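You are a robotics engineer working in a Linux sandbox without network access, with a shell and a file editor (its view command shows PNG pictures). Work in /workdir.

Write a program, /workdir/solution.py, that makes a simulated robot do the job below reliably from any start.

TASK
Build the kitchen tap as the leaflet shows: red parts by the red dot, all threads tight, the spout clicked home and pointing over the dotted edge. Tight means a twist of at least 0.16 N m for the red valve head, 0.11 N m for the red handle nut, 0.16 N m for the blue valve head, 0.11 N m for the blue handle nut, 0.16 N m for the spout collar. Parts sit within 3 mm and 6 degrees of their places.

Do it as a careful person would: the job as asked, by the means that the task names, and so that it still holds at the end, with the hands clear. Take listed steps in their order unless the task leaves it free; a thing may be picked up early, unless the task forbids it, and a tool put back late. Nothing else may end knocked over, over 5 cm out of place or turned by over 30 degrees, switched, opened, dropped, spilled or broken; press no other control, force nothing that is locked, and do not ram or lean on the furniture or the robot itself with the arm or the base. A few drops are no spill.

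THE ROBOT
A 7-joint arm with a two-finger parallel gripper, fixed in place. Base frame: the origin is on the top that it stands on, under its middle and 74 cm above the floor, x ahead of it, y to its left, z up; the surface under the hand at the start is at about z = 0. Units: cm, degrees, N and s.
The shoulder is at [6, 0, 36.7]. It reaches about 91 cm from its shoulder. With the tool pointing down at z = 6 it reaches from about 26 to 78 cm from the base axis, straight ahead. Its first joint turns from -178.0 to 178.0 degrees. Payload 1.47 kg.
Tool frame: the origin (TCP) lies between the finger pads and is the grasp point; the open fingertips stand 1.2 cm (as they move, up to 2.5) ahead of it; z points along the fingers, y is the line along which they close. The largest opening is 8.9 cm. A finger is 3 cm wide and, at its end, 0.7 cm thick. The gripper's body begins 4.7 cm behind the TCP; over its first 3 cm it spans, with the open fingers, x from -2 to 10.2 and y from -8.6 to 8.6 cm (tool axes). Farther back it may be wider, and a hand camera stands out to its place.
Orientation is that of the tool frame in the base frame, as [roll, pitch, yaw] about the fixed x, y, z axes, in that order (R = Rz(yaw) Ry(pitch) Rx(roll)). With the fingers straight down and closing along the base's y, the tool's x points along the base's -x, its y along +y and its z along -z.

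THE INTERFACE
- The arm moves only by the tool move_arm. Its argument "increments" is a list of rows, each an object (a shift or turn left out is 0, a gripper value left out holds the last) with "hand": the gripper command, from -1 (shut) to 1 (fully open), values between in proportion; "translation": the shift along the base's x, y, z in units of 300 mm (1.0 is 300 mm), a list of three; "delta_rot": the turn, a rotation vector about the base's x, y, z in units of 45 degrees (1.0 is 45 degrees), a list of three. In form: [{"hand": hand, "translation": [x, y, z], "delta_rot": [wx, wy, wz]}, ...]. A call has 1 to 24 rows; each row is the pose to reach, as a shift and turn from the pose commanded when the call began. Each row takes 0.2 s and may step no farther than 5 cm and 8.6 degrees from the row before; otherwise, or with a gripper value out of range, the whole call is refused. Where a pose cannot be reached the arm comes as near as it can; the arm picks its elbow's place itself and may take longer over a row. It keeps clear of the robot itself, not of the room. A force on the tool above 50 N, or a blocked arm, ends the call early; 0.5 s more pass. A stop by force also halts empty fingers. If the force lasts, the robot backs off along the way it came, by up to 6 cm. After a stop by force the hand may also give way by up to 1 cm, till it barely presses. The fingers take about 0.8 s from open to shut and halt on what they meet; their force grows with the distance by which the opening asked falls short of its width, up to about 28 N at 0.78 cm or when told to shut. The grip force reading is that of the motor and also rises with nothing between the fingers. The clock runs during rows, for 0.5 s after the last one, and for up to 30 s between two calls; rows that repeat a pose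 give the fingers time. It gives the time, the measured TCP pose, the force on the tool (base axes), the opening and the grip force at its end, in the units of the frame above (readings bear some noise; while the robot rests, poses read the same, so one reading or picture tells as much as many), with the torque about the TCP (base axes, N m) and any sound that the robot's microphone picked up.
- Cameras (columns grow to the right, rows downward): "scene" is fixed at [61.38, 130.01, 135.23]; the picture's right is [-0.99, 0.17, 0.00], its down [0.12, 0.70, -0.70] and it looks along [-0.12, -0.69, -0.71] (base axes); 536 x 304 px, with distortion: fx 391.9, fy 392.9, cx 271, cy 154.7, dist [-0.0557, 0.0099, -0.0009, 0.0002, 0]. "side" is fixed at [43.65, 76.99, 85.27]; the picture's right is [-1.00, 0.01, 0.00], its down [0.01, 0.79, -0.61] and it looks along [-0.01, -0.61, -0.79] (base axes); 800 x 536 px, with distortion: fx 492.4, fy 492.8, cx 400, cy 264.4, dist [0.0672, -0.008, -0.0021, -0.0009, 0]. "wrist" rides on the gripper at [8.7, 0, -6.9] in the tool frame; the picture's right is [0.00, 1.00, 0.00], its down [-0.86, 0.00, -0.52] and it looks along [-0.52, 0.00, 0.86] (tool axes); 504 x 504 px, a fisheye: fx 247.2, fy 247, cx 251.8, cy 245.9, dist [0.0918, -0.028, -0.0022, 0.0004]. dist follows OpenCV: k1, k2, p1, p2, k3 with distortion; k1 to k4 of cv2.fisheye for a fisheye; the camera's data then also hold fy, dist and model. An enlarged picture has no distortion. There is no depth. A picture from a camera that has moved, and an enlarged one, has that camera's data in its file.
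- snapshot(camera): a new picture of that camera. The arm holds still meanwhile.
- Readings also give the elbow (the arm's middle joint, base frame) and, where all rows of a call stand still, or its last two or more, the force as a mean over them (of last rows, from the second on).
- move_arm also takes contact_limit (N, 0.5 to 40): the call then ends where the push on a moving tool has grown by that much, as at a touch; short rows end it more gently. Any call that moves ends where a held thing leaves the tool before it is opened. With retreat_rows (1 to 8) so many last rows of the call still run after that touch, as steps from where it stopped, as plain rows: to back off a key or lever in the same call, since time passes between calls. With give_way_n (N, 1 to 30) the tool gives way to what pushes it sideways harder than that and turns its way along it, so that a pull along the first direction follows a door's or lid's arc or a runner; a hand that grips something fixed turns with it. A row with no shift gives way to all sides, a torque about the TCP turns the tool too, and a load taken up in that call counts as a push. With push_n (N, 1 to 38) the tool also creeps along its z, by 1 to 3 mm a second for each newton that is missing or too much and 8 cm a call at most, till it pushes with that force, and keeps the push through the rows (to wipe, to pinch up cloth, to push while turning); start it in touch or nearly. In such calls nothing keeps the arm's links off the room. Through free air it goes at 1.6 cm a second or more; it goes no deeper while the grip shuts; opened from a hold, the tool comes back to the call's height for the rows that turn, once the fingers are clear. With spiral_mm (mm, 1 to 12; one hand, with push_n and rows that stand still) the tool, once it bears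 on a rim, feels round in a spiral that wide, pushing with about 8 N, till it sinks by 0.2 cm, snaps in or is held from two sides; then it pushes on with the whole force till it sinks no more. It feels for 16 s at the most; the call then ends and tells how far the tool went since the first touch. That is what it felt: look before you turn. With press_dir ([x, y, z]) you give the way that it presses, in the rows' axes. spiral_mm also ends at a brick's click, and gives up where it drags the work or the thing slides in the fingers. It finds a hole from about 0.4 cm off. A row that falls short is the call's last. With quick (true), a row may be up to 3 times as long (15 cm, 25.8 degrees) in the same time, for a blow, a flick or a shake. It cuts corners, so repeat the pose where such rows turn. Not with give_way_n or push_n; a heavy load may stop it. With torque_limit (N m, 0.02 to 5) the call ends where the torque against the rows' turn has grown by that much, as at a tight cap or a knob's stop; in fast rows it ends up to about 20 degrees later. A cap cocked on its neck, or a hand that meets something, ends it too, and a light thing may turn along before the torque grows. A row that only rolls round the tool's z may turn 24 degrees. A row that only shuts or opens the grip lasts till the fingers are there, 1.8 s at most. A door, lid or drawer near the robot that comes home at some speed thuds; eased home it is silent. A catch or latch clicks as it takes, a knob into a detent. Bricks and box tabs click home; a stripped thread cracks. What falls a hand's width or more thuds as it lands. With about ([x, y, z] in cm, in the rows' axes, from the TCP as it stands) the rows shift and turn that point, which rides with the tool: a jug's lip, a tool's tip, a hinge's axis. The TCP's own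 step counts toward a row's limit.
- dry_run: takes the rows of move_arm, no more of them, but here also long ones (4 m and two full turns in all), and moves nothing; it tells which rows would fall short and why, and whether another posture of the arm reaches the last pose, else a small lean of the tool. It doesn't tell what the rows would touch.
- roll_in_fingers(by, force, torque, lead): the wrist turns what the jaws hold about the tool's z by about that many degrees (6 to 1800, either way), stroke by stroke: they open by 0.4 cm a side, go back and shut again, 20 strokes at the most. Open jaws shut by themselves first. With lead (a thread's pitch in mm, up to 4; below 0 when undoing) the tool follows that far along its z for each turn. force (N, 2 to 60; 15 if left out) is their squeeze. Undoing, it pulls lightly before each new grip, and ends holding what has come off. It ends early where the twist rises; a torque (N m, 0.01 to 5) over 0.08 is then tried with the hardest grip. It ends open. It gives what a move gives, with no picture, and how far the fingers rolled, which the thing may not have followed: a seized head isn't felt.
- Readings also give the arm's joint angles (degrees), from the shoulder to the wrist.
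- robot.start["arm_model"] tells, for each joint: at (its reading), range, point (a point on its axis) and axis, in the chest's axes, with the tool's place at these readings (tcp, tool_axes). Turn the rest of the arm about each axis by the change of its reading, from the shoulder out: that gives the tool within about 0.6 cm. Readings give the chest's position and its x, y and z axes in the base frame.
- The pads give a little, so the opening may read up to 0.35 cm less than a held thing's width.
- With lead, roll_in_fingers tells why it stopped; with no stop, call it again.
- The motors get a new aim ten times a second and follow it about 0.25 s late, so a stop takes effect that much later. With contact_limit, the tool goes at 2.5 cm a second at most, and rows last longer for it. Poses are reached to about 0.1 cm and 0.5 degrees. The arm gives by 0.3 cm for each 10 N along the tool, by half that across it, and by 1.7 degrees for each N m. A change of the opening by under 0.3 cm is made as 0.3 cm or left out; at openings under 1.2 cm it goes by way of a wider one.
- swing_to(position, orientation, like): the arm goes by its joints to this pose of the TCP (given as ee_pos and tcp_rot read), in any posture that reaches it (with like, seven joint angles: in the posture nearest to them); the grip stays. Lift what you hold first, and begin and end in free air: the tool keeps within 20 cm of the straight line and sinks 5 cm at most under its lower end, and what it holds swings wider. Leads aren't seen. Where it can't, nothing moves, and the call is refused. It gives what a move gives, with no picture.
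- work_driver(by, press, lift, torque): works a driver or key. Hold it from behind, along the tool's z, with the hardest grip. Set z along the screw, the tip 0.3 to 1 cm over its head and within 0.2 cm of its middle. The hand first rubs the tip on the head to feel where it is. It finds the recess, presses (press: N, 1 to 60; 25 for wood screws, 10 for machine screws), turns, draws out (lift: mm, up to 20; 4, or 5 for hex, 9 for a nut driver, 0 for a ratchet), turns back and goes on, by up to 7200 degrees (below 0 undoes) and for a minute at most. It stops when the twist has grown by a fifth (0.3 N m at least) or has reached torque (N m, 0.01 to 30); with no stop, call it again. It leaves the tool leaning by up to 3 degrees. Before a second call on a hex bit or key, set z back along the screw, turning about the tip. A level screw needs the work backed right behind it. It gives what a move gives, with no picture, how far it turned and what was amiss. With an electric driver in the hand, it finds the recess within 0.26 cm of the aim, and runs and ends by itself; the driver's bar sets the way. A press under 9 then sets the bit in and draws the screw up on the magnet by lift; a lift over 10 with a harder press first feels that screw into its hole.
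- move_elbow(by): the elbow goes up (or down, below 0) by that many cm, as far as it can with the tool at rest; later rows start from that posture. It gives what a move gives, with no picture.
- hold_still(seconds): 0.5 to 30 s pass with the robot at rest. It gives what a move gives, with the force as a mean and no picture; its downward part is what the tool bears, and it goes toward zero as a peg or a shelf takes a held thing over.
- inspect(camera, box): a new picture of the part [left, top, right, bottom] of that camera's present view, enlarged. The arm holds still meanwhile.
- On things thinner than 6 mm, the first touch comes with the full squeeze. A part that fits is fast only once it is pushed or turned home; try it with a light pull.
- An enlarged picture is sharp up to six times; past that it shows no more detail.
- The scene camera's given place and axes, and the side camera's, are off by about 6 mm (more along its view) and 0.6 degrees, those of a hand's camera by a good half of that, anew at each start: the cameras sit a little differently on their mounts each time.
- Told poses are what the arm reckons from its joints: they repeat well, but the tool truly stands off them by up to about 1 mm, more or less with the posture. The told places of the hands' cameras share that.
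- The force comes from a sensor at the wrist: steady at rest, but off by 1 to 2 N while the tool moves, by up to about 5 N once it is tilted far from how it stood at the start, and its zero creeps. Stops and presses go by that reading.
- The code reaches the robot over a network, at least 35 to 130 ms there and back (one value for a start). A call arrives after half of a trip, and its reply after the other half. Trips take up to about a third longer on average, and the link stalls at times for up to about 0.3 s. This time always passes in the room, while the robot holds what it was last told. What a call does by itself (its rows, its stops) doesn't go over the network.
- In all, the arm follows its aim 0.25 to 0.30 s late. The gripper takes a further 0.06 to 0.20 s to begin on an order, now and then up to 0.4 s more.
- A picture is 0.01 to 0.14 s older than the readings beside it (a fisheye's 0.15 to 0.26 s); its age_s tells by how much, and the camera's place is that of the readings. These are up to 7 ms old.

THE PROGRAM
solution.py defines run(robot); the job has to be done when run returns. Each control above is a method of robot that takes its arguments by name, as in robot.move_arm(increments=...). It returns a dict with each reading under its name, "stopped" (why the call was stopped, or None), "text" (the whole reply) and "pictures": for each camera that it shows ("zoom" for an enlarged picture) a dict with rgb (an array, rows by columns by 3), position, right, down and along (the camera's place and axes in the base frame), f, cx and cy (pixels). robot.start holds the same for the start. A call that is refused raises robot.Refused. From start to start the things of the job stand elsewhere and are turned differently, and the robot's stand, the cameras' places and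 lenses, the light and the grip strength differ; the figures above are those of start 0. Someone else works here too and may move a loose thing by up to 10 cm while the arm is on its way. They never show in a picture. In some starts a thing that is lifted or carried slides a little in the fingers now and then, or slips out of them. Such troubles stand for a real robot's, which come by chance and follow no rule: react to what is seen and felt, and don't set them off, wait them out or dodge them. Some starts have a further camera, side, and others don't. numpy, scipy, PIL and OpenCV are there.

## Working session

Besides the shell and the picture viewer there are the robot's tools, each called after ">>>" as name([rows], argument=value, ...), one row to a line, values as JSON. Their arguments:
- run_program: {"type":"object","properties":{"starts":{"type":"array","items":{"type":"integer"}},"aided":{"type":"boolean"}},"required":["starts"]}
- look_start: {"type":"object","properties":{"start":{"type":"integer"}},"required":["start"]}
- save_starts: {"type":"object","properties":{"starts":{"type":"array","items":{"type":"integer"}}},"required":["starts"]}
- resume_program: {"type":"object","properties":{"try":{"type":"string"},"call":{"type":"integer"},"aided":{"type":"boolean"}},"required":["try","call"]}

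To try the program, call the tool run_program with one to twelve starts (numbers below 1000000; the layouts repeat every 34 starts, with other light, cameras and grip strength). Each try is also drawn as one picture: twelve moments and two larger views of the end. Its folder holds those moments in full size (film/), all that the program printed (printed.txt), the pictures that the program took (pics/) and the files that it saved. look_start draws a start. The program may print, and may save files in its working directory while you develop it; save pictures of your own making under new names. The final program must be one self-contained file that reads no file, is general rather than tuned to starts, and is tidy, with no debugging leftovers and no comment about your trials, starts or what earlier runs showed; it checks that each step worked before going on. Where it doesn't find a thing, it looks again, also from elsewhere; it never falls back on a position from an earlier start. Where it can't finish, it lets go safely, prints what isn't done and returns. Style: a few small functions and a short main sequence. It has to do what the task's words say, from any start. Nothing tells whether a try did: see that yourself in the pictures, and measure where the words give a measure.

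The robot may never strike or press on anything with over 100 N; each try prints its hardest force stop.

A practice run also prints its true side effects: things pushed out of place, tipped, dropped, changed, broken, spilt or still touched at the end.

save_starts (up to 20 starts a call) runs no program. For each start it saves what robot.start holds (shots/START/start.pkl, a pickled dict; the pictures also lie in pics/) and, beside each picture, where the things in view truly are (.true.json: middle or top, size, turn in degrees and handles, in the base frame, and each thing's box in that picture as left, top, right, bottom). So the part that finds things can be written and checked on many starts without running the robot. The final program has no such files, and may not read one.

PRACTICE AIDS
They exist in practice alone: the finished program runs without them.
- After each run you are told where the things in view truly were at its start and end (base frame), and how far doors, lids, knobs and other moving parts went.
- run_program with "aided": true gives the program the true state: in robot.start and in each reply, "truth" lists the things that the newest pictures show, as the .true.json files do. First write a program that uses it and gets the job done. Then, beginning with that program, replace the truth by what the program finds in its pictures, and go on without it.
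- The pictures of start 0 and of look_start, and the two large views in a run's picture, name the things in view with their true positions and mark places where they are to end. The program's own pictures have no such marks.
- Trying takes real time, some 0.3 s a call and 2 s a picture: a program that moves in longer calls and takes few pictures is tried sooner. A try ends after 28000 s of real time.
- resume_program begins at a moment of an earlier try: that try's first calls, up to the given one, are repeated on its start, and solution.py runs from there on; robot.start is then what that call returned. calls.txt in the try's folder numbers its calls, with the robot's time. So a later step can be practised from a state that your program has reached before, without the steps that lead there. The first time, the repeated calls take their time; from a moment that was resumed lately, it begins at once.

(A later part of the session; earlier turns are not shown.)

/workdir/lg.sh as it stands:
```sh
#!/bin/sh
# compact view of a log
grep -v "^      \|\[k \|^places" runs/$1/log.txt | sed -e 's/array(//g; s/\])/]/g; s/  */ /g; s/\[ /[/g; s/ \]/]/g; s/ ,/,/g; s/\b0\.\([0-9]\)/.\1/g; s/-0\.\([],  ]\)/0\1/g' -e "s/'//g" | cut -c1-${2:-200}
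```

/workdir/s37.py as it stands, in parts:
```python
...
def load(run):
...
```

```bash
cd /workdir; cat runs/022_start48/printed.txt | tail -5; dmesg 2>/dev/null | grep -i "killed process" | tail -4 | cut -c1-200; cat /sys/fs/cgroup/memory.events 2>/dev/null; echo; ./lg.sh 022_start56 260 | sed -n '/== blue head/,$p'; echo ======; ./lg.sh 022_start67 260 | sed -n '/== collar/,$p'
```

```text
== blue head -1 clock 799.6 real 1183
 examined blue head [18.45 6.86 2.26] [(blue head, .5, 107, .03), (blue head, .45, 107, .04), (shroud, .14, 90, 1.96)]
 last look [25.28 48.45 2.26] moved [0 -.01 -.02] .49 .49 hold [-1.81 0. -1.06] tool [52.54 68.06 4.31 -11.09 -44.58 -17.8] False
 gripped 3.2 28.0 off [.02 -.04 .04] F [0. 1.7 .2]
 dry [85.0, 49.5, -7.8, 136.1, 18.8, -48.5, 13.9] [54. 71. 6. -46. -16. 109.] row 19, 20, 21, 22, 23, 24 (row 19: joint 7 at its end (1 is at the shoulder); short by .2 cm and 7.0 degrees; another posture of the arm reaches the
 dry [85.0, 49.5, -7.8, 136.1, 18.8, -48.5, 13.9] [54. 71. 38. 0 0 90.] row 14, 15, 16, 17, 18, 19, 20, 21, 22, 23, 24 (row 14: joint 6, 7 at its end (1 is at the shoulder); short by .1 cm and 3.0 degrees; another posture
 dry [85.0, 49.5, -7.8, 136.1, 18.8, -48.5, 13.9] [54. 71. 38. 0 0 90.] row 16, 17, 18, 19, 20, 21, 22, 23, 24 (row 16: joint 6, 7 at its end (1 is at the shoulder); short by .1 cm and 3.0 degrees; another posture of the 
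 swing from [97.7, -6.7, -6.6, 147.1, 89.6, -26.2, -58.7]
 swing from [97.7, -6.7, -6.6, 147.1, 89.6, -26.2, -58.7]
 swing from [97.7, -6.7, -6.6, 147.1, 89.6, -26.2, -58.7]
 dry [97.7, -6.7, -6.6, 147.1, 89.6, -26.2, -58.7] [54. 71. 38. 0 0 90.] row 15, 16, 17, 18, 19, 20, 21, 22, 23, 24 (row 15: joint 6, 7 at its end (1 is at the shoulder); short by .4 cm and 5.0 degrees; another posture of 
 dry [97.7, -6.7, -6.6, 147.1, 89.6, -26.2, -58.7] [54. 71. 38. 0 0 90.] row 16, 17, 18, 19, 20, 21, 22, 23, 24 (row 16: joint 1, 7 at its end (1 is at the shoulder); short by .3 cm and 7.0 degrees; another posture of the 
TROUBLE the arm did not get above the table [97.7, -6.7, -6.6, 147.1, 89.6, -26.2, -58.7]
 dry [97.7, -6.7, -6.6, 147.1, 89.6, -26.2, -58.7] [54. 71. 4. -46. -16. 109.] row 19, 20, 21, 22, 23, 24 (row 19: joint 7 at its end (1 is at the shoulder); short by 1.3 cm and 8.0 degrees; another posture of the arm reaches the
 dry [97.7, -6.7, -6.6, 147.1, 89.6, -26.2, -58.7] [54. 74. 4. -48. 12. 76.] row 16, 17, 18, 19, 20, 21, 22, 23, 24 (row 16: joint 6, 7 at its end (1 is at the shoulder); short by 1.1 cm and 6.0 degrees; another posture of the 
 dry [97.7, -6.7, -6.6, 147.1, 89.6, -26.2, -58.7] [54. 74. 4. -48. 12. 76.] row 21, 22, 23, 24 (row 21: joint 6, 7 at its end (1 is at the shoulder); short by .9 cm and 7.0 degrees; another posture of the arm reaches the last
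 dry [97.7, -6.7, -6.6, 147.1, 89.6, -26.2, -58.7] [54. 71. 4. -46. -16. 109.] row 19, 20, 21, 22, 23, 24 (row 19: joint 7 at its end (1 is at the shoulder); short by 1.3 cm and 8.0 degrees; another posture of the arm reaches the
 dry [97.7, -6.7, -6.6, 147.1, 89.6, -26.2, -58.7] [54. 74. 4. -48. 12. 76.] row 16, 17, 18, 19, 20, 21, 22, 23, 24 (row 16: joint 6, 7 at its end (1 is at the shoulder); short by 1.1 cm and 6.0 degrees; another posture of the 
 dry [97.7, -6.7, -6.6, 147.1, 89.6, -26.2, -58.7] [54. 74. 4. -48. 12. 76.] row 21, 22, 23, 24 (row 21: joint 6, 7 at its end (1 is at the shoulder); short by .9 cm and 7.0 degrees; another posture of the arm reaches the last
 swing from [12.0, -30.3, 47.3, 126.3, 22.3, 76.3, -20.1]
 swung to [68.9, -19.0, .5, 127.3, .5, 71.6, -.4] None
======
== collar 0 clock 585.6 real 920
 examined collar [-44.73 4.68 .94] [(collar, .62, 0, .05), (collar, .25, 178, .36), (handle, .16, 5, .63), (handle, .15, 14, .66)]
 bedded .73 [0 -.01 0] .62 .62
 last look [27.52 -29.75 .95] moved [-.01 .01 -.03] .56 .57 hold [0. .02 2.03] tool [36.71 -54.12 2.97 17.75 24.61 -35.82] False
 gripped 3.69 27.9 off [-.03 .01 -.02] F [-.3 .3 .1]
 in hand ([.03, .01, -.02], [0., 0, 0], .6) ([.04, .01, -.03], [0., 0, 0], .6) 
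 set down [-.01 -.05 .01] at [-35.8 15.76 2.14] .12
 examined collar [-35.8 15.76 2.14] [(collar, .61, 0, .06), (shroud, .15, 13, 1.35), (shroud, .16, 23, 1.34)]
 bedded .65 [0. .01 -.01] .61 .61
 last look [16.45 -20.76 2.14] moved [.01 0. -.02] .57 .63 hold [0. 0. 1.71] tool [23.24 -63.26 3.85 -.18 -.06 3.23] True
 gripped 3.63 28.1 off [-.07 .01 .06] F [-.9 .3 .3]
 dry [-62.3, 11.5, 3.6, 173.4, 13.3, -4.9, -11.8] [30. 30. 12. 0 0. 0.] row 21, 22, 23, 24 (row 21: the arm would meet the robots body; short by 3.5 cm and .0 degrees; another posture of the arm reaches the last pose)
 dry [-62.3, 11.5, 3.6, 173.4, 13.3, -4.9, -11.8] [30. 30. 12. 0 0. 0.] row 20 (row 20: the arm would meet the robots body; short by 7.6 cm and .0 degrees; another posture of the arm reaches the last pose)
 swing from [-65.2, -80.4, 48.5, 130.2, 53.0, 113.1, -56.8]
 dry [-65.2, -80.4, 48.5, 130.2, 53.0, 113.1, -56.8] [30. 30. 12. 0 0. 0.] row 6, 7, 8, 9 (row 6: the arm would meet the robots body; short by 3.7 cm and .0 degrees; another posture of the arm reaches the last pose)
 dry [-65.2, -80.4, 48.5, 130.2, 53.0, 113.1, -56.8] [30. 30. 12. 0 0. 0.] row 11, 12, 13, 14, 15 (row 11: the arm would meet the robots body; short by 1.9 cm and .0 degrees; another posture of the arm reaches the last pose
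TROUBLE the arm did not get there [-65.2, -80.4, 48.5, 130.2, 53.0, 113.1, -56.8]
 dry [-65.2, -80.4, 48.5, 130.2, 53.0, 113.1, -56.8] [46. 57. 4. 0 0. -1.] row 9, 10, 11, 12, 13, 14, 15, 16, 17 (row 9: the arm would meet the robots body; short by 2.4 cm and 2.0 degrees; another posture of the arm reaches
 dry [-65.2, -80.4, 48.5, 130.2, 53.0, 113.1, -56.8] [46. 57. 4. 0 0. -1.] row 10, 11, 12, 13, 14, 15, 16, 17, 18, 19, 20, 21, 22 (row 10: the arm would meet the robots body; short by 2.6 cm and 2.0 degrees; another posture 
 dry [-65.2, -80.4, 48.5, 130.2, 53.0, 113.1, -56.8] [46. 57. 4. 0 0 14.] row 9, 10, 11, 12, 13, 14, 15, 16, 17 (row 9: the arm would meet the robots body; short by 2.5 cm and 3.0 degrees; another posture of the arm reaches
 dry [-65.2, -80.4, 48.5, 130.2, 53.0, 113.1, -56.8] [46. 57. 4. 0 0 14.] row 10, 11, 12, 13, 14, 15, 16, 17, 18, 19, 20, 21, 22 (row 10: the arm would meet the robots body; short by 2.7 cm and 4.0 degrees; another posture 
 dry [-65.2, -80.4, 48.5, 130.2, 53.0, 113.1, -56.8] [46. 57. 4. 0 0. -16.] row 9, 10, 11, 12, 13, 14, 15, 16, 17 (row 9: the arm would meet the robots body; short by 2.7 cm and 1.0 degrees; another posture of the arm reaches
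 dry [-65.2, -80.4, 48.5, 130.2, 53.0, 113.1, -56.8] [46. 57. 4. 0 0. -16.] row 10, 11, 12, 13, 14, 15, 16, 17, 18, 19, 20, 21, 22 (row 10: the arm would meet the robots body; short by 2.8 cm and 1.0 degrees; another posture 
 dry [-65.2, -80.4, 48.5, 130.2, 53.0, 113.1, -56.8] [46. 57. 4. 0 0. -1.] row 9, 10, 11, 12, 13, 14, 15, 16, 17 (row 9: the arm would meet the robots body; short by 2.4 cm and 2.0 degrees; another posture of the arm reaches
 dry [-65.2, -80.4, 48.5, 130.2, 53.0, 113.1, -56.8] [46. 57. 4. 0 0. -1.] row 10, 11, 12, 13, 14, 15, 16, 17, 18, 19, 20, 21, 22 (row 10: the arm would meet the robots body; short by 2.6 cm and 2.0 degrees; another posture 
 dry [-65.2, -80.4, 48.5, 130.2, 53.0, 113.1, -56.8] [46. 57. 4. 0 0 14.] row 9, 10, 11, 12, 13, 14, 15, 16, 17 (row 9: the arm would meet the robots body; short by 2.5 cm and 3.0 degrees; another posture of the arm reaches
 dry [-65.2, -80.4, 48.5, 130.2, 53.0, 113.1, -56.8] [46. 57. 4. 0 0 14.] row 10, 11, 12, 13, 14, 15, 16, 17, 18, 19, 20, 21, 22 (row 10: the arm would meet the robots body; short by 2.7 cm and 4.0 degrees; another posture 
 dry [-65.2, -80.4, 48.5, 130.2, 53.0, 113.1, -56.8] [46. 57. 4. 0 0. -16.] row 9, 10, 11, 12, 13, 14, 15, 16, 17 (row 9: the arm would meet the robots body; short by 2.7 cm and 1.0 degrees; another posture of the arm reaches
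 dry [-65.2, -80.4, 48.5, 130.2, 53.0, 113.1, -56.8] [46. 57. 4. 0 0. -16.] row 10, 11, 12, 13, 14, 15, 16, 17, 18, 19, 20, 21, 22 (row 10: the arm would meet the robots body; short by 2.8 cm and 1.0 degrees; another posture 
 swing from [-74.1, -79.7, 53.4, 120.6, 60.4, 114.5, -54.5]
 swung to [29.2, -18.9, .6, 127.3, .2, 71.6, .0] None
```

```bash
cd /workdir && ls runs/022_start56 | head -20; grep -n -i "swing" runs/022_start56/calls.txt | tail -8 | cut -c1-400; grep -n -i "swing" runs/022_start67/calls.txt | tail -4 | cut -c1-400; tail -3 runs/022_start67/calls.txt | cut -c1-400; echo; ./lg.sh 022_start64 240 | sed -n '/== rosette -1/,/== plunger -1/p' | head -90
```

```text
cal.pkl
calls.txt
film
film.png
k
log.txt
pics
printed.txt
solution.py
st
survey1.pkl
12:12 18.2 s swing_to
17:17 25.9 s swing_to
124:124 89.9 s swing_to
143:143 98.9 s swing_to
724:724 863.8 s swing_to
62:62 53.6 s swing_to
106:106 74.7 s swing_to
128:128 84.6 s swing_to
666:666 695.7 s swing_to
665 692.4 s move_arm
666 695.7 s swing_to
667 696.8 s hold_still

== rosette -1 clock 87.8 real 354
 dry [-75.3, -31.2, -2.0, 136.9, -.8, 74.4, .9] [45. 106. 11. 0 0 0.] row 24 (row 24: the arm would meet the robots body; short by 1.9 cm and 170.0 degrees; another posture of the arm reaches the last pose)
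 dry [-75.3, -31.2, -2.0, 136.9, -.8, 74.4, .9] [45. 106. 11. 0 0 0.] row 23, 24 (row 23: the arm would meet the robots body; short by 3.7 cm and 164.0 degrees; another posture of the arm reaches the last pose)
 examined rosette [18.9 31.95 .49] [(rosette, .71, 0, .08), (rosette, .5, 179, .1), (collar, .14, 4, .6), (shroud, .16, 88, 1.59)]
 bedded .32 [0 0. 0.] .71 .7
 last look [.38 48.86 .56] moved [-.02 .01 .01] .74 .75 hold [0 0. 1.74] tool [49.19 96.56 2.3 .12 -.01 -6.56] True
 gripped .0 20.8 off [.03 0 -.03] F [1.8 -.7 3.9]
TROUBLE the fingers did not close on the rosette [92.0, 38.4, 3.9, 121.1, -6.4, 20.7, 11.1]
 examined rosette [42.2 .97 1.12] [(rosette, .7, 0, .68), (rosette, .46, 179, .69), (collar, .2, 28, .55), (collar, .16, 24, .5)]
 bedded .25 [0. 0 0] .7 .7
 last look [31.18 72.06 1.77] moved [-.01 .02 0.] .76 .78 hold [.12 .43 2.06] tool [76.79 70.76 3.82 1.65 -21.73 4.22] True
 gripped 5.45 27.4 off [-.03 .03 .06] F [0. .2 .7]
 in hand ([.01, .04, .01], [0, -1., 0], .69) ([-.11, .01, .19], [1., 0, 1.], .43) 
 peck [0. 0.] height 4.65 off [-.01 -.02] F [.3 -.8 2.6]
 felt rosette 4.7 off [.02 -.02] open 4.0
== rosette 0 clock 215.4 real 482
 swing from [121.2, 37.3, -79.5, 88.3, -143.5, -85.1, 148.2]
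 swung to [71.2, -12.4, 1.2, 121.3, .4, 71.1, -.4] None
 examined rosette [9.56 13.9 .48] [(rosette, .63, 0, .1), (rosette, .41, 177, .1), (collar, .22, 23, 1.22), (shroud, .15, 88, 2.19)]
 bedded .61 [0 0. .01] .63 .62
 last look [18.4 39.56 .56] moved [.01 0 -.01] .73 .74 hold [0 0. 1.74] tool [41.46 72.61 2.3 -.14 -.11 -12.61] True
 gripped 5.53 27.7 off [-.06 .08 -.04] F [-.2 -.4 .1]
 in hand ([-.01, .05, .12], [0., 0, 0], .64) ([-.13, .02, .22], [-1., -1., 0.], .5) 
 peck [0. 0.] height 4.68 off [.01 .06] F [.3 -.4 1.]
 felt rosette 4.71 off [0 .02] open 3.95
== rosette 1 clock 282.8 real 549
 examined rosette [18.88 31.91 .55] []
 examined rosette [-18.23 16.95 1.] []
 swing from [-12.7, -43.9, -39.6, 135.6, -26.8, 81.5, 1.8]
 swung to [-64.7, -31.1, -1.1, 136.8, -.6, 74.4, -24.4] None
 swing from [-106.8, -35.2, -26.0, 136.2, -15.1, 76.7, -10.1]
 swung to [-135.8, -31.3, -3.3, 136.9, -1.9, 74.4, -23.3] None
 dry [-135.7, -31.3, -3.4, 136.9, -1.9, 74.4, -23.3] [42. 100. 11. 0 15. 0.] row 19, 20, 21, 22, 23, 24 (row 19: the arm would meet the robots body; short by 3.3 cm and 151.0 degrees; another posture of the arm reaches the las
 dry [-135.7, -31.3, -3.4, 136.9, -1.9, 74.4, -23.3] [42. 100. 11. 0 15. 0.] row 19, 20, 21, 22, 23, 24 (row 19: the arm would meet the robots body; short by 3.4 cm and 151.0 degrees; another posture of the arm reaches the las
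 dry [-135.7, -31.3, -3.4, 136.9, -1.9, 74.4, -23.3] [42. 111. 11. 0 15. 0.] row 19, 20, 21, 22, 23, 24 (row 19: the arm would meet the robots body; short by 3.3 cm and 151.0 degrees; another posture of the arm reaches the las
 dry [-135.7, -31.3, -3.4, 136.9, -1.9, 74.4, -23.3] [42. 111. 11. 0 15. 0.] row 19, 20, 21, 22, 23, 24 (row 19: the arm would meet the robots body; short by 3.3 cm and 150.0 degrees; another posture of the arm reaches the las
 dry [-135.7, -31.3, -3.4, 136.9, -1.9, 74.4, -23.3] [38. 94. 11. 0 15. 0.] row 19, 20, 21, 22, 23, 24 (row 19: the arm would meet the robots body; short by 1.7 cm and 154.0 degrees; another posture of the arm reaches the las
 dry [-135.7, -31.3, -3.4, 136.9, -1.9, 74.4, -23.3] [38. 94. 11. 0 15. 0.] row 19, 20, 21, 22, 23, 24 (row 19: the arm would meet the robots body; short by 3.4 cm and 152.0 degrees; another posture of the arm reaches the las
 dry [-135.7, -31.3, -3.4, 136.9, -1.9, 74.4, -23.3] [38. 116. 11. 0 15. 0.] row 18, 19, 20, 21, 22, 23, 24 (row 18: the arm would meet the robots body; short by 3.2 cm and 147.0 degrees; another posture of the arm reaches the
 dry [-135.7, -31.3, -3.4, 136.9, -1.9, 74.4, -23.3] [38. 116. 11. 0 15. 0.] row 18, 19, 20, 21, 22, 23, 24 (row 18: the arm would meet the robots body; short by 3.4 cm and 150.0 degrees; another posture of the arm reaches the
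 dry [-135.7, -31.3, -3.4, 136.9, -1.9, 74.4, -23.3] [46. 105. 11. 0 15. 0.] row 19, 20, 21, 22, 23, 24 (row 19: the arm would meet the robots body; short by 3.2 cm and 154.0 degrees; another posture of the arm reaches the las
 dry [-135.7, -31.3, -3.4, 136.9, -1.9, 74.4, -23.3] [46. 105. 11. 0 15. 0.] row 19, 20, 21, 22, 23, 24 (row 19: the arm would meet the robots body; short by 3.4 cm and 150.0 degrees; another posture of the arm reaches the las
 dry [-135.7, -31.3, -3.4, 136.9, -1.9, 74.4, -23.3] [42. 105. 15. 0 15. 0.] row 19, 20, 21, 22, 23, 24 (row 19: the arm would meet the robots body; short by 3.3 cm and 152.0 degrees; another posture of the arm reaches the las
 dry [-135.7, -31.3, -3.4, 136.9, -1.9, 74.4, -23.3] [42. 105. 15. 0 15. 0.] row 19, 20, 21, 22, 23, 24 (row 19: the arm would meet the robots body; short by 3.3 cm and 147.0 degrees; another posture of the arm reaches the las
 dry [-135.7, -31.3, -3.4, 136.9, -1.9, 74.4, -23.3] [46. 116. 11. 0 15. -40.] row 23 (row 23: the arm would meet the robots body; short by 4.2 cm and 194.0 degrees; another posture of the arm reaches the last pose)
 dry [-135.7, -31.3, -3.4, 136.9, -1.9, 74.4, -23.3] [46. 116. 11. 0 15. -40.] row 22 (row 22: the arm would meet the robots body; short by 4.5 cm and 198.0 degrees; another posture of the arm reaches the last pose)
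 dry [-135.7, -31.3, -3.4, 136.9, -1.9, 74.4, -23.3] [46. 94. 11. 0 15. 40.] row 18, 19, 20, 21, 22, 23, 24 (row 18: joint 2, 7 at its end (1 is at the shoulder); short by 2.1 cm and 94.0 degrees; another posture of the arm rea
 dry [-135.7, -31.3, -3.4, 136.9, -1.9, 74.4, -23.3] [46. 94. 11. 0 15. 40.] row 16, 17, 18, 19, 20, 21, 22, 23, 24 (row 16: the arm would meet the robots body; short by 2.6 cm and 116.0 degrees; another posture of the arm rea
 dry [-135.7, -31.3, -3.4, 136.9, -1.9, 74.4, -23.3] [34. 89. 11. 0 -15. 0] row 20, 21, 22, 23, 24 (row 20: the arm would meet the robots body; short by 1.5 cm and 138.0 degrees; another posture of the arm reaches the last po
 dry [-135.7, -31.3, -3.4, 136.9, -1.9, 74.4, -23.3] [34. 89. 11. 0 -15. 0] row 21, 22, 23, 24 (row 21: the arm would meet the robots body; short by 3.1 cm and 139.0 degrees; another posture of the arm reaches the last pose)
 dry [-135.7, -31.3, -3.4, 136.9, -1.9, 74.4, -23.3] [42. 116. 15. 0 15. 0.] row 19, 20, 21, 22, 23, 24 (row 19: the arm would meet the robots body; short by 3.2 cm and 151.0 degrees; another posture of the arm reaches the las
 dry [-135.7, -31.3, -3.4, 136.9, -1.9, 74.4, -23.3] [42. 116. 15. 0 15. 0.] row 18, 19, 20, 21, 22, 23, 24 (row 18: the arm would meet the robots body; short by 3.4 cm and 150.0 degrees; another posture of the arm reaches the
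 dry [-135.7, -31.3, -3.4, 136.9, -1.9, 74.4, -23.3] [42. 94. 15. 0 15. 0.] row 19, 20, 21, 22, 23, 24 (row 19: the arm would meet the robots body; short by 3.3 cm and 154.0 degrees; another posture of the arm reaches the las
 dry [-135.7, -31.3, -3.4, 136.9, -1.9, 74.4, -23.3] [42. 94. 15. 0 15. 0.] row 19, 20, 21, 22, 23, 24 (row 19: the arm would meet the robots body; short by 3.3 cm and 149.0 degrees; another posture of the arm reaches the las
 dry [-135.7, -31.3, -3.4, 136.9, -1.9, 74.4, -23.3] [42. 121. 11. 0 0. 0.] row 19, 20, 21, 22, 23, 24 (row 19: the arm would meet the robots body; short by 3.1 cm and 147.0 degrees; another posture of the arm reaches the las
 dry [-135.7, -31.3, -3.4, 136.9, -1.9, 74.4, -23.3] [42. 121. 11. 0 0. 0.] row 18, 19, 20, 21, 22, 23, 24 (row 18: the arm would meet the robots body; short by 3.3 cm and 145.0 degrees; another posture of the arm reaches the
 dry [-135.7, -31.3, -3.4, 136.9, -1.9, 74.4, -23.3] [42. 89. 11. 0 0. 0] row 20, 21, 22, 23, 24 (row 20: the arm would meet the robots body; short by 1.6 cm and 151.0 degrees; another posture of the arm reaches the last po
 dry [-135.7, -31.3, -3.4, 136.9, -1.9, 74.4, -23.3] [42. 89. 11. 0 0. 0] row 19, 20, 21, 22, 23, 24 (row 19: the arm would meet the robots body; short by 1.7 cm and 150.0 degrees; another posture of the arm reaches the las
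 dry [-135.7, -31.3, -3.4, 136.9, -1.9, 74.4, -23.3] [42. 100. 38. 0 0 0] row 19, 20, 21, 22, 23, 24 (row 19: joint 7 at its end (1 is at the shoulder); short by 2.4 cm and 113.0 degrees; another posture of the arm reaches t
 dry [-135.7, -31.3, -3.4, 136.9, -1.9, 74.4, -23.3] [42. 100. 38. 0 0 0] row 18, 19, 20, 21, 22, 23, 24 (row 18: the arm would meet the robots body; short by 2.4 cm and 107.0 degrees; another posture of the arm reaches the
 swing from [-135.7, -31.3, -3.4, 136.9, -1.9, 74.4, -23.3]
 swing from [-135.7, -31.3, -3.4, 136.9, -1.9, 74.4, -23.3]
 swung to [-136.9, -5.1, -3.0, 113.9, -.2, 71.4, .2] None
 dry [-136.9, -5.1, -3.0, 113.9, -.2, 71.4, .2] [42. 100. 38. 0 0 0] row 19, 20, 21, 22, 23, 24 (row 19: joint 7 at its end (1 is at the shoulder); short by 2.6 cm and 122.0 degrees; another posture of the arm reaches t
 dry [-136.9, -5.1, -3.0, 113.9, -.2, 71.4, .2] [42. 100. 38. 0 0 0] row 18, 19, 20, 21, 22, 23, 24 (row 18: the arm would meet the robots body; short by 3.6 cm and 157.0 degrees; another posture of the arm reaches the
TROUBLE the arm did not get above the table [-136.9, -5.1, -3.0, 113.9, -.2, 71.4, .2]
 dry [-136.9, -5.1, -3.0, 113.9, -.2, 71.4, .2] [42. 100. 11. 0 15. 0.] row 17, 18, 19, 20, 21, 22, 23, 24 (row 17: the arm would meet the robots body; short by 3.4 cm and 150.0 degrees; another posture of the arm reaches
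 dry [-136.9, -5.1, -3.0, 113.9, -.2, 71.4, .2] [42. 111. 11. 0 15. 0.] row 17, 18, 19, 20, 21, 22, 23, 24 (row 17: the arm would meet the robots body; short by 3.4 cm and 151.0 degrees; another posture of the arm reaches
 dry [-136.9, -5.1, -3.0, 113.9, -.2, 71.4, .2] [38. 94. 11. 0 15. 0.] row 19, 20, 21, 22, 23, 24 (row 19: the arm would meet the robots body; short by 2.2 cm and 112.0 degrees; another posture of the arm reaches the las
 dry [-136.9, -5.1, -3.0, 113.9, -.2, 71.4, .2] [38. 94. 11. 0 15. 0.] row 17, 18, 19, 20, 21, 22, 23, 24 (row 17: the arm would meet the robots body; short by 3.4 cm and 150.0 degrees; another posture of the arm reaches
 dry [-136.9, -5.1, -3.0, 113.9, -.2, 71.4, .2] [38. 116. 11. 0 15. 0.] row 20, 21, 22, 23, 24 (row 20: the arm would meet the robots body; short by 3.0 cm and 152.0 degrees; another posture of the arm reaches the last po
 dry [-136.9, -5.1, -3.0, 113.9, -.2, 71.4, .2] [38. 116. 11. 0 15. 0.] row 17, 18, 19, 20, 21, 22, 23, 24 (row 17: the arm would meet the robots body; short by 3.5 cm and 152.0 degrees; another posture of the arm reaches
 dry [-136.9, -5.1, -3.0, 113.9, -.2, 71.4, .2] [46. 105. 11. 0 15. 0.] row 17, 18, 19, 20, 21, 22, 23, 24 (row 17: the arm would meet the robots body; short by 3.4 cm and 151.0 degrees; another posture of the arm reaches
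 dry [-136.9, -5.1, -3.0, 113.9, -.2, 71.4, .2] [42. 105. 15. 0 15. 0.] row 17, 18, 19, 20, 21, 22, 23, 24 (row 17: the arm would meet the robots body; short by 3.4 cm and 154.0 degrees; another posture of the arm reaches
 dry [-136.9, -5.1, -3.0, 113.9, -.2, 71.4, .2] [46. 116. 11. 0 15. -40.] row 19, 20, 21, 22, 23, 24 (row 19: the arm would meet the robots body; short by 4.1 cm and 180.0 degrees; another posture of the arm reaches the las
 dry [-136.9, -5.1, -3.0, 113.9, -.2, 71.4, .2] [46. 94. 11. 0 15. 40.] row 16, 17, 18, 19, 20, 21, 22, 23, 24 (row 16: joint 2, 7 at its end (1 is at the shoulder); short by 2.2 cm and 99.0 degrees; another posture of the
 dry [-136.9, -5.1, -3.0, 113.9, -.2, 71.4, .2] [34. 89. 11. 0 -15. 0] row 20, 21, 22, 23, 24 (row 20: the arm would meet the robots body; short by 2.6 cm and 143.0 degrees; another posture of the arm reaches the last po
 dry [-136.9, -5.1, -3.0, 113.9, -.2, 71.4, .2] [34. 89. 11. 0 -15. 0] row 19, 20, 21, 22, 23, 24 (row 19: the arm would meet the robots body; short by 3.1 cm and 138.0 degrees; another posture of the arm reaches the las
 dry [-136.9, -5.1, -3.0, 113.9, -.2, 71.4, .2] [42. 116. 15. 0 15. 0.] row 17, 18, 19, 20, 21, 22, 23, 24 (row 17: the arm would meet the robots body; short by 3.6 cm and 155.0 degrees; another posture of the arm reaches
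 dry [-136.9, -5.1, -3.0, 113.9, -.2, 71.4, .2] [42. 94. 15. 0 15. 0.] row 17, 18, 19, 20, 21, 22, 23, 24 (row 17: the arm would meet the robots body; short by 3.5 cm and 154.0 degrees; another posture of the arm reaches
 dry [-136.9, -5.1, -3.0, 113.9, -.2, 71.4, .2] [42. 121. 11. 0 0. 0.] row 19, 20, 21, 22, 23, 24 (row 19: joint 7 at its end (1 is at the shoulder); short by 2.6 cm and 122.0 degrees; another posture of the arm reaches t
 dry [-136.9, -5.1, -3.0, 113.9, -.2, 71.4, .2] [42. 121. 11. 0 0. 0.] row 17, 18, 19, 20, 21, 22, 23, 24 (row 17: the arm would meet the robots body; short by 3.4 cm and 149.0 degrees; another posture of the arm reaches
 dry [-136.9, -5.1, -3.0, 113.9, -.2, 71.4, .2] [42. 89. 11. 0 0. 0] row 19, 20, 21, 22, 23, 24 (row 19: joint 7 at its end (1 is at the shoulder); short by 2.6 cm and 129.0 degrees; another posture of the arm reaches t
 dry [-136.9, -5.1, -3.0, 113.9, -.2, 71.4, .2] [42. 89. 11. 0 0. 0] row 19, 20, 21, 22, 23, 24 (row 19: the arm would meet the robots body; short by 3.3 cm and 145.0 degrees; another posture of the arm reaches the las
 dry [-136.9, -5.1, -3.0, 113.9, -.2, 71.4, .2] [42. 100. 38. 0 0 0] row 19, 20, 21, 22, 23, 24 (row 19: joint 7 at its end (1 is at the shoulder); short by 2.6 cm and 122.0 degrees; another posture of the arm reaches t
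 dry [-136.9, -5.1, -3.0, 113.9, -.2, 71.4, .2] [42. 100. 38. 0 0 0] row 18, 19, 20, 21, 22, 23, 24 (row 18: the arm would meet the robots body; short by 3.6 cm and 157.0 degrees; another posture of the arm reaches the
 swing from [-136.9, -5.1, -3.0, 113.9, -.2, 71.4, .2]
 swing from [-136.9, -5.1, -3.0, 113.9, -.2, 71.4, .2]
 swung to [-136.9, -5.4, -3.0, 114.2, -.2, 71.2, .0] None
 dry [-136.9, -5.4, -3.0, 114.2, -.2, 71.2, .0] [42. 100. 38. 0 0 0] row 20, 21, 22, 23, 24 (row 20: joint 7 at its end (1 is at the shoulder); short by 2.6 cm and 122.0 degrees; another posture of the arm reaches the l
```

```bash
cd /workdir && ./py - <<'EOF'
import pickle,numpy as np
np.set_printoptions(precision=3,suppress=True)
for s in (0,1,5):
    d=pickle.load(open(f'shots/{s}/start.pkl','rb'))
    if s==0: print(d.keys())
    m=d['arm_model']; print({k:v for k,v in m.items() if k!='joints'})
    if s==0:
        for j in m['joints']: print(j)
    print(d['chest position'],d['chest axes'])
EOF
cat py; ./lg.sh 022_start57 200 | sed -n '/== blue nut/,/== red nut/p' | head -60
```

```text
dict_keys(['stopped', 'text', 'clock', 'ee_pos', 'tcp_rot', 'force', 'torque', 'opening', 'grasp_force', 'joint angles', 'elbow', 'chest position', 'chest axes', 'pictures', 'arm_model'])
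{'at': [-56.11, -29.21, 5.16, 140.86, 2.65, 68.23, 127.29], 'range': [[-175.0, 175.0], [-116.0, 118.0], [-175.0, 175.0], [-3.0, 181.0], [-175.0, 175.0], [-95.0, 178.0], [-175.0, 175.0]], 'point': [[6.0, 0.0, 0.0], [6.0, 0.0, 0.0], [-1.97, 11.87, 25.58], [0.96, 8.34, 28.13], [22.32, -18.99, 22.64], [22.32, -18.99, 22.64], [26.93, -25.03, 12.95]], 'axis': [[0.0, 0.0, 1.0], [0.8301, 0.5576, 0.0], [-0.2721, 0.4051, 0.8728], [0.7829, 0.6205, -0.0439], [0.5642, -0.738, -0.3702], [0.7942, 0.6076, -0.001], [-0.0004, -0.0012, -1.0]], 'slides': [False, False, False, False, False, False, False], 'tcp': [26.93, -25.05, -2.03], 'tool_axes': [[-1.0, -0.0023, 0.0004], [-0.0023, 1.0, -0.0011], [-0.0004, -0.0012, -1.0]]}
#!/bin/sh
cd /workdir && PYTHONPATH=/workdir:$PYTHONPATH exec python3 "$@"
== blue nut -1 clock 1796.8 real 2373
 examined blue nut [-28.09 14.9 2.2] [(blue nut, .41, 11, .08), (blue nut, .42, 26, .03)]
 bedded 26.47 [0 -.02 -.13] .42 .4
 last look [1.8 -17.25 2.12] moved [0 -.02 .04] .02 .01 hold [-.53 -.31 2.18] tool [17.15 -103.78 4.31 -.87 14.08 3.18] False
TROUBLE the blue nut is no longer where it was [-84.2, -7.6, -21.6, 173.6, -8.7, 28.0, 3.5]
 short stopped in row 2: the arm was blocked (arm near the robots body); the commanded pose is now the measured one stops so far: 1
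TROUBLE the arm did not get there [-86.8, -26.1, -19.7, 171.7, -12.2, 48.3, 7.6]
 examined blue nut [-28.09 14.87 2.12] []
 swing from [-59.8, -20.0, 26.4, 126.1, 9.0, 72.1, -32.9]
 swung to [-28.3, -17.6, -1.0, 126.3, -.6, 71.3, -24.4] None
 swing from [48.6, -42.5, 38.2, 135.6, 25.4, 81.2, -50.4]
 swung to [97.5, -31.2, 1.9, 136.9, 1.3, 74.3, -26.0] None
 dry [97.4, -31.3, 2.0, 137.0, 1.3, 74.2, -26.1] [23. -75. 13. 0 15. 0.] row 23, 24 (row 23: joint 2, 7 at its end (1 is at the shoulder); short by 1.8 cm and 131.0 degrees; another posture of the arm
 dry [97.4, -31.3, 2.0, 137.0, 1.3, 74.2, -26.1] [23. -75. 13. 0 15. 0.] row 19, 20, 21, 22, 23, 24 (row 19: joint 2, 7 at its end (1 is at the shoulder); short by 1.4 cm and 130.0 degrees; another po
 dry [97.4, -31.3, 2.0, 137.0, 1.3, 74.2, -26.1] [23. -94. 13. 0 15. 0.] row 21, 22, 23, 24 (row 21: joint 2, 7 at its end (1 is at the shoulder); short by 2.0 cm and 130.0 degrees; another posture of
 dry [97.4, -31.3, 2.0, 137.0, 1.3, 74.2, -26.1] [23. -94. 13. 0 15. 0.] row 16, 17, 18, 19, 20, 21, 22, 23, 24 (row 16: joint 2, 7 at its end (1 is at the shoulder); short by 1.5 cm and 131.0 degrees
 dry [97.4, -31.3, 2.0, 137.0, 1.3, 74.2, -26.1] [19. -57. 13. 0 15. 0.] row 24 (row 24: joint 2, 7 at its end (1 is at the shoulder); short by 1.7 cm and 137.0 degrees; another posture of the arm rea
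 dry [97.4, -31.3, 2.0, 137.0, 1.3, 74.2, -26.1] [19. -57. 13. 0 15. 0.] row 22, 23, 24 (row 22: joint 2, 7 at its end (1 is at the shoulder); short by 1.5 cm and 129.0 degrees; another posture of the
 dry [97.4, -31.3, 2.0, 137.0, 1.3, 74.2, -26.1] [19. -103. 13. 0 15. 0.] row 21, 22, 23, 24 (row 21: joint 2, 7 at its end (1 is at the shoulder); short by 1.7 cm and 132.0 degrees; another posture o
 dry [97.4, -31.3, 2.0, 137.0, 1.3, 74.2, -26.1] [19. -103. 13. 0 15. 0.] row 16, 17, 18, 19, 20, 21, 22, 23, 24 (row 16: joint 2, 7 at its end (1 is at the shoulder); short by 2.7 cm and 126.0 degree
 dry [97.4, -31.3, 2.0, 137.0, 1.3, 74.2, -26.1] [27. -85. 13. 0 0 0.] row 22, 23, 24 (row 22: joint 2, 7 at its end (1 is at the shoulder); short by 2.0 cm and 127.0 degrees; another posture of the a
 dry [97.4, -31.3, 2.0, 137.0, 1.3, 74.2, -26.1] [27. -85. 13. 0 0 0.] row 18, 19, 20, 21, 22, 23, 24 (row 18: joint 2, 7 at its end (1 is at the shoulder); short by 1.4 cm and 129.0 degrees; another 
 dry [97.4, -31.3, 2.0, 137.0, 1.3, 74.2, -26.1] [23. -85. 17. 0 15. 0] row 22, 23, 24 (row 22: joint 2, 7 at its end (1 is at the shoulder); short by 1.8 cm and 128.0 degrees; another posture of the 
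 dry [97.4, -31.3, 2.0, 137.0, 1.3, 74.2, -26.1] [23. -85. 17. 0 15. 0] row 19, 20, 21, 22, 23, 24 (row 19: joint 2, 7 at its end (1 is at the shoulder); short by 1.5 cm and 132.0 degrees; another pos
 dry [97.4, -31.3, 2.0, 137.0, 1.3, 74.2, -26.1] [27. -66. 13. 0 15. -40.] row 20, 21, 22, 23, 24 (row 20: joint 2, 7 at its end (1 is at the shoulder); short by 1.3 cm and 99.0 degrees; another postu
 dry [97.4, -31.3, 2.0, 137.0, 1.3, 74.2, -26.1] [27. -66. 13. 0 15. -40.] row 18, 19, 20, 21, 22, 23, 24 (row 18: joint 2, 7 at its end (1 is at the shoulder); short by 1.7 cm and 99.0 degrees; anoth
 dry [97.4, -31.3, 2.0, 137.0, 1.3, 74.2, -26.1] [23. -103. 17. 0 15. 0.] row 21, 22, 23, 24 (row 21: joint 2, 7 at its end (1 is at the shoulder); short by 1.9 cm and 127.0 degrees; another posture o
 dry [97.4, -31.3, 2.0, 137.0, 1.3, 74.2, -26.1] [23. -103. 17. 0 15. 0.] row 16, 17, 18, 19, 20, 21, 22, 23, 24 (row 16: joint 2, 7 at its end (1 is at the shoulder); short by 2.8 cm and 127.0 degree
 dry [97.4, -31.3, 2.0, 137.0, 1.3, 74.2, -26.1] [23. -66. 17. 0 15. 0.] row 24 (row 24: joint 2, 7 at its end (1 is at the shoulder); short by 1.8 cm and 128.0 degrees; another posture of the arm rea
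 dry [97.4, -31.3, 2.0, 137.0, 1.3, 74.2, -26.1] [23. -66. 17. 0 15. 0.] row 22, 23, 24 (row 22: joint 2, 7 at its end (1 is at the shoulder); short by 1.4 cm and 131.0 degrees; another posture of the
 dry [97.4, -31.3, 2.0, 137.0, 1.3, 74.2, -26.1] [19. -75. 17. 0 15. 0.] row 23, 24 (row 23: joint 2, 7 at its end (1 is at the shoulder); short by 1.7 cm and 130.0 degrees; another posture of the arm
 dry [97.4, -31.3, 2.0, 137.0, 1.3, 74.2, -26.1] [19. -75. 17. 0 15. 0.] row 19, 20, 21, 22, 23, 24 (row 19: joint 2, 7 at its end (1 is at the shoulder); short by 1.4 cm and 128.0 degrees; another po
 dry [97.4, -31.3, 2.0, 137.0, 1.3, 74.2, -26.1] [27. -94. 17. 0 15. 0.] row 21, 22, 23, 24 (row 21: joint 2, 7 at its end (1 is at the shoulder); short by 2.1 cm and 127.0 degrees; another posture of
 dry [97.4, -31.3, 2.0, 137.0, 1.3, 74.2, -26.1] [27. -94. 17. 0 15. 0.] row 17, 18, 19, 20, 21, 22, 23, 24 (row 17: joint 2, 7 at its end (1 is at the shoulder); short by 1.5 cm and 132.0 degrees; an
 dry [97.4, -31.3, 2.0, 137.0, 1.3, 74.2, -26.1] [27. -75. 17. 0 15. 0.] row 23, 24 (row 23: joint 2, 7 at its end (1 is at the shoulder); short by 2.0 cm and 127.0 degrees; another posture of the arm
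 dry [97.4, -31.3, 2.0, 137.0, 1.3, 74.2, -26.1] [27. -75. 17. 0 15. 0.] row 19, 20, 21, 22, 23, 24 (row 19: joint 2, 7 at its end (1 is at the shoulder); short by 1.4 cm and 128.0 degrees; another po
TROUBLE the blue nut cannot be seen from close by [-88.3, -31.2, 3.3, 136.8, 1.5, 74.3, -1.8]
 examined blue nut [-21.73 9.7 2.1] [(blue nut, .43, 10, .07), (blue nut, .31, 23, .08)]
 bedded 10.02 [.02 .04 -.02] .43 .44
 last look [8.12 -22.43 2.09] moved [-.02 0 .03] .37 .45 hold [0. 0 1.97] tool [22.54 -84.6 4.06 -.11 .22 -5.03] True
 gripped 2.29 25.9 off [.07 -.01 .01] F [1. .9 .7]
 in hand ([-.02, .01, -.09], [0., 1., 0], .44) ([-.05, .01, -.07], [0., 1., 0.], .45) 
 peck [0. 0.] height 13.88 off [.1 -.02] F [3.1 2.7 8.9]
 rolled -.28 3.51 [1. .4 .8] [-13.1, 156.5] stops so far: 1 fingers rolled: 1060.0 strokes: 7
 rolled -.7 3.48 [.9 .2 1.2] [-22.6, 158.2] stops so far: 1 fingers rolled: 1080.0 strokes: 7
 rolled -.75 3.51 [.8 .1 .6] [-28.7, 28.2] stops so far: 1 fingers rolled: 34.0 strokes: 2 stopped: the twist at the wrist rose to the torque asked for
 felt blue nut 12.99 off [-.04 .01] open .0
== red nut 1 clock 2094.1 real 2763Traceback (most recent call last):
  File "<stdin>", line 8, in <module>
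KeyError: 'joints'
```

```bash
cd /workdir && ls && wc -l src/* && cat build.sh && nproc && free -g
```

```text
__pycache__
a.txt
b.txt
bench0.pkl
bench1.pkl
bench10.pkl
bench11.pkl
bench13.pkl
bench14.pkl
bench16.pkl
bench18.pkl
bench2.pkl
bench23.pkl
bench25.pkl
bench27.pkl
bench31.pkl
bench4.pkl
bench5.pkl
bench7.pkl
build.sh
cal0.npy
cal11.npy
cal14.npy
cal4.npy
dbg.py
dev.py
dv.py
e1.py
e2.py
e3.py
e4.py
e5.py
e6.py
e7.py
e8.py
ed.py
held.pkl
lg.sh
lib0.py
limit.txt
meas.py
mont.py
orth.py
pics
py
rows0.pkl
rows13.pkl
runs
s1.py
s10.py
s11.py
s12.py
s13.py
s14.py
s15.py
s16.py
s17.py
s18.py
s19.py
s2.py
s20.py
s21.py
s22.py
s23.py
s24.py
s25.py
s26.py
s3.py
s30.py
s31.py
s32.py
s33.py
s34.py
s35.py
s36.py
s37.py
s38.py
s39.py
s4.py
s40.py
s41.py
s42.py
s43.py
s5.py
s6.py
s7.py
s7b.py
s8.py
s9.py
shots
skip.json
solution.py
src
src_bak1
src_bak2
src_bak3
src_bak4
src_bak5
src_bak6
src_bak7
start0
t.png
t2.png
tap.py
taps.pkl
truth.py
v1.py
v2.py
v3.py
v4.py
   137 src/p1_geometry.py
   328 src/p2_shapes.py
   196 src/p3_vision.py
   420 src/p4_finding.py
   292 src/p5_arm.py
   179 src/p6_looking.py
   212 src/p7_planning.py
   430 src/p8_handling.py
  2194 total
#!/bin/sh
# build.sh: development build; build.sh final: without the debug lines
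cd /workdir && cat src/p*.py > tap.py
if [ "$1" = final ]; then grep -v '#D$' tap.py > solution.py; else cp tap.py solution.py; fi
2
               total        used        free      shared  buff/cache   available
Mem:               3           0           3           0           0           3
Swap:              0           0           0
```

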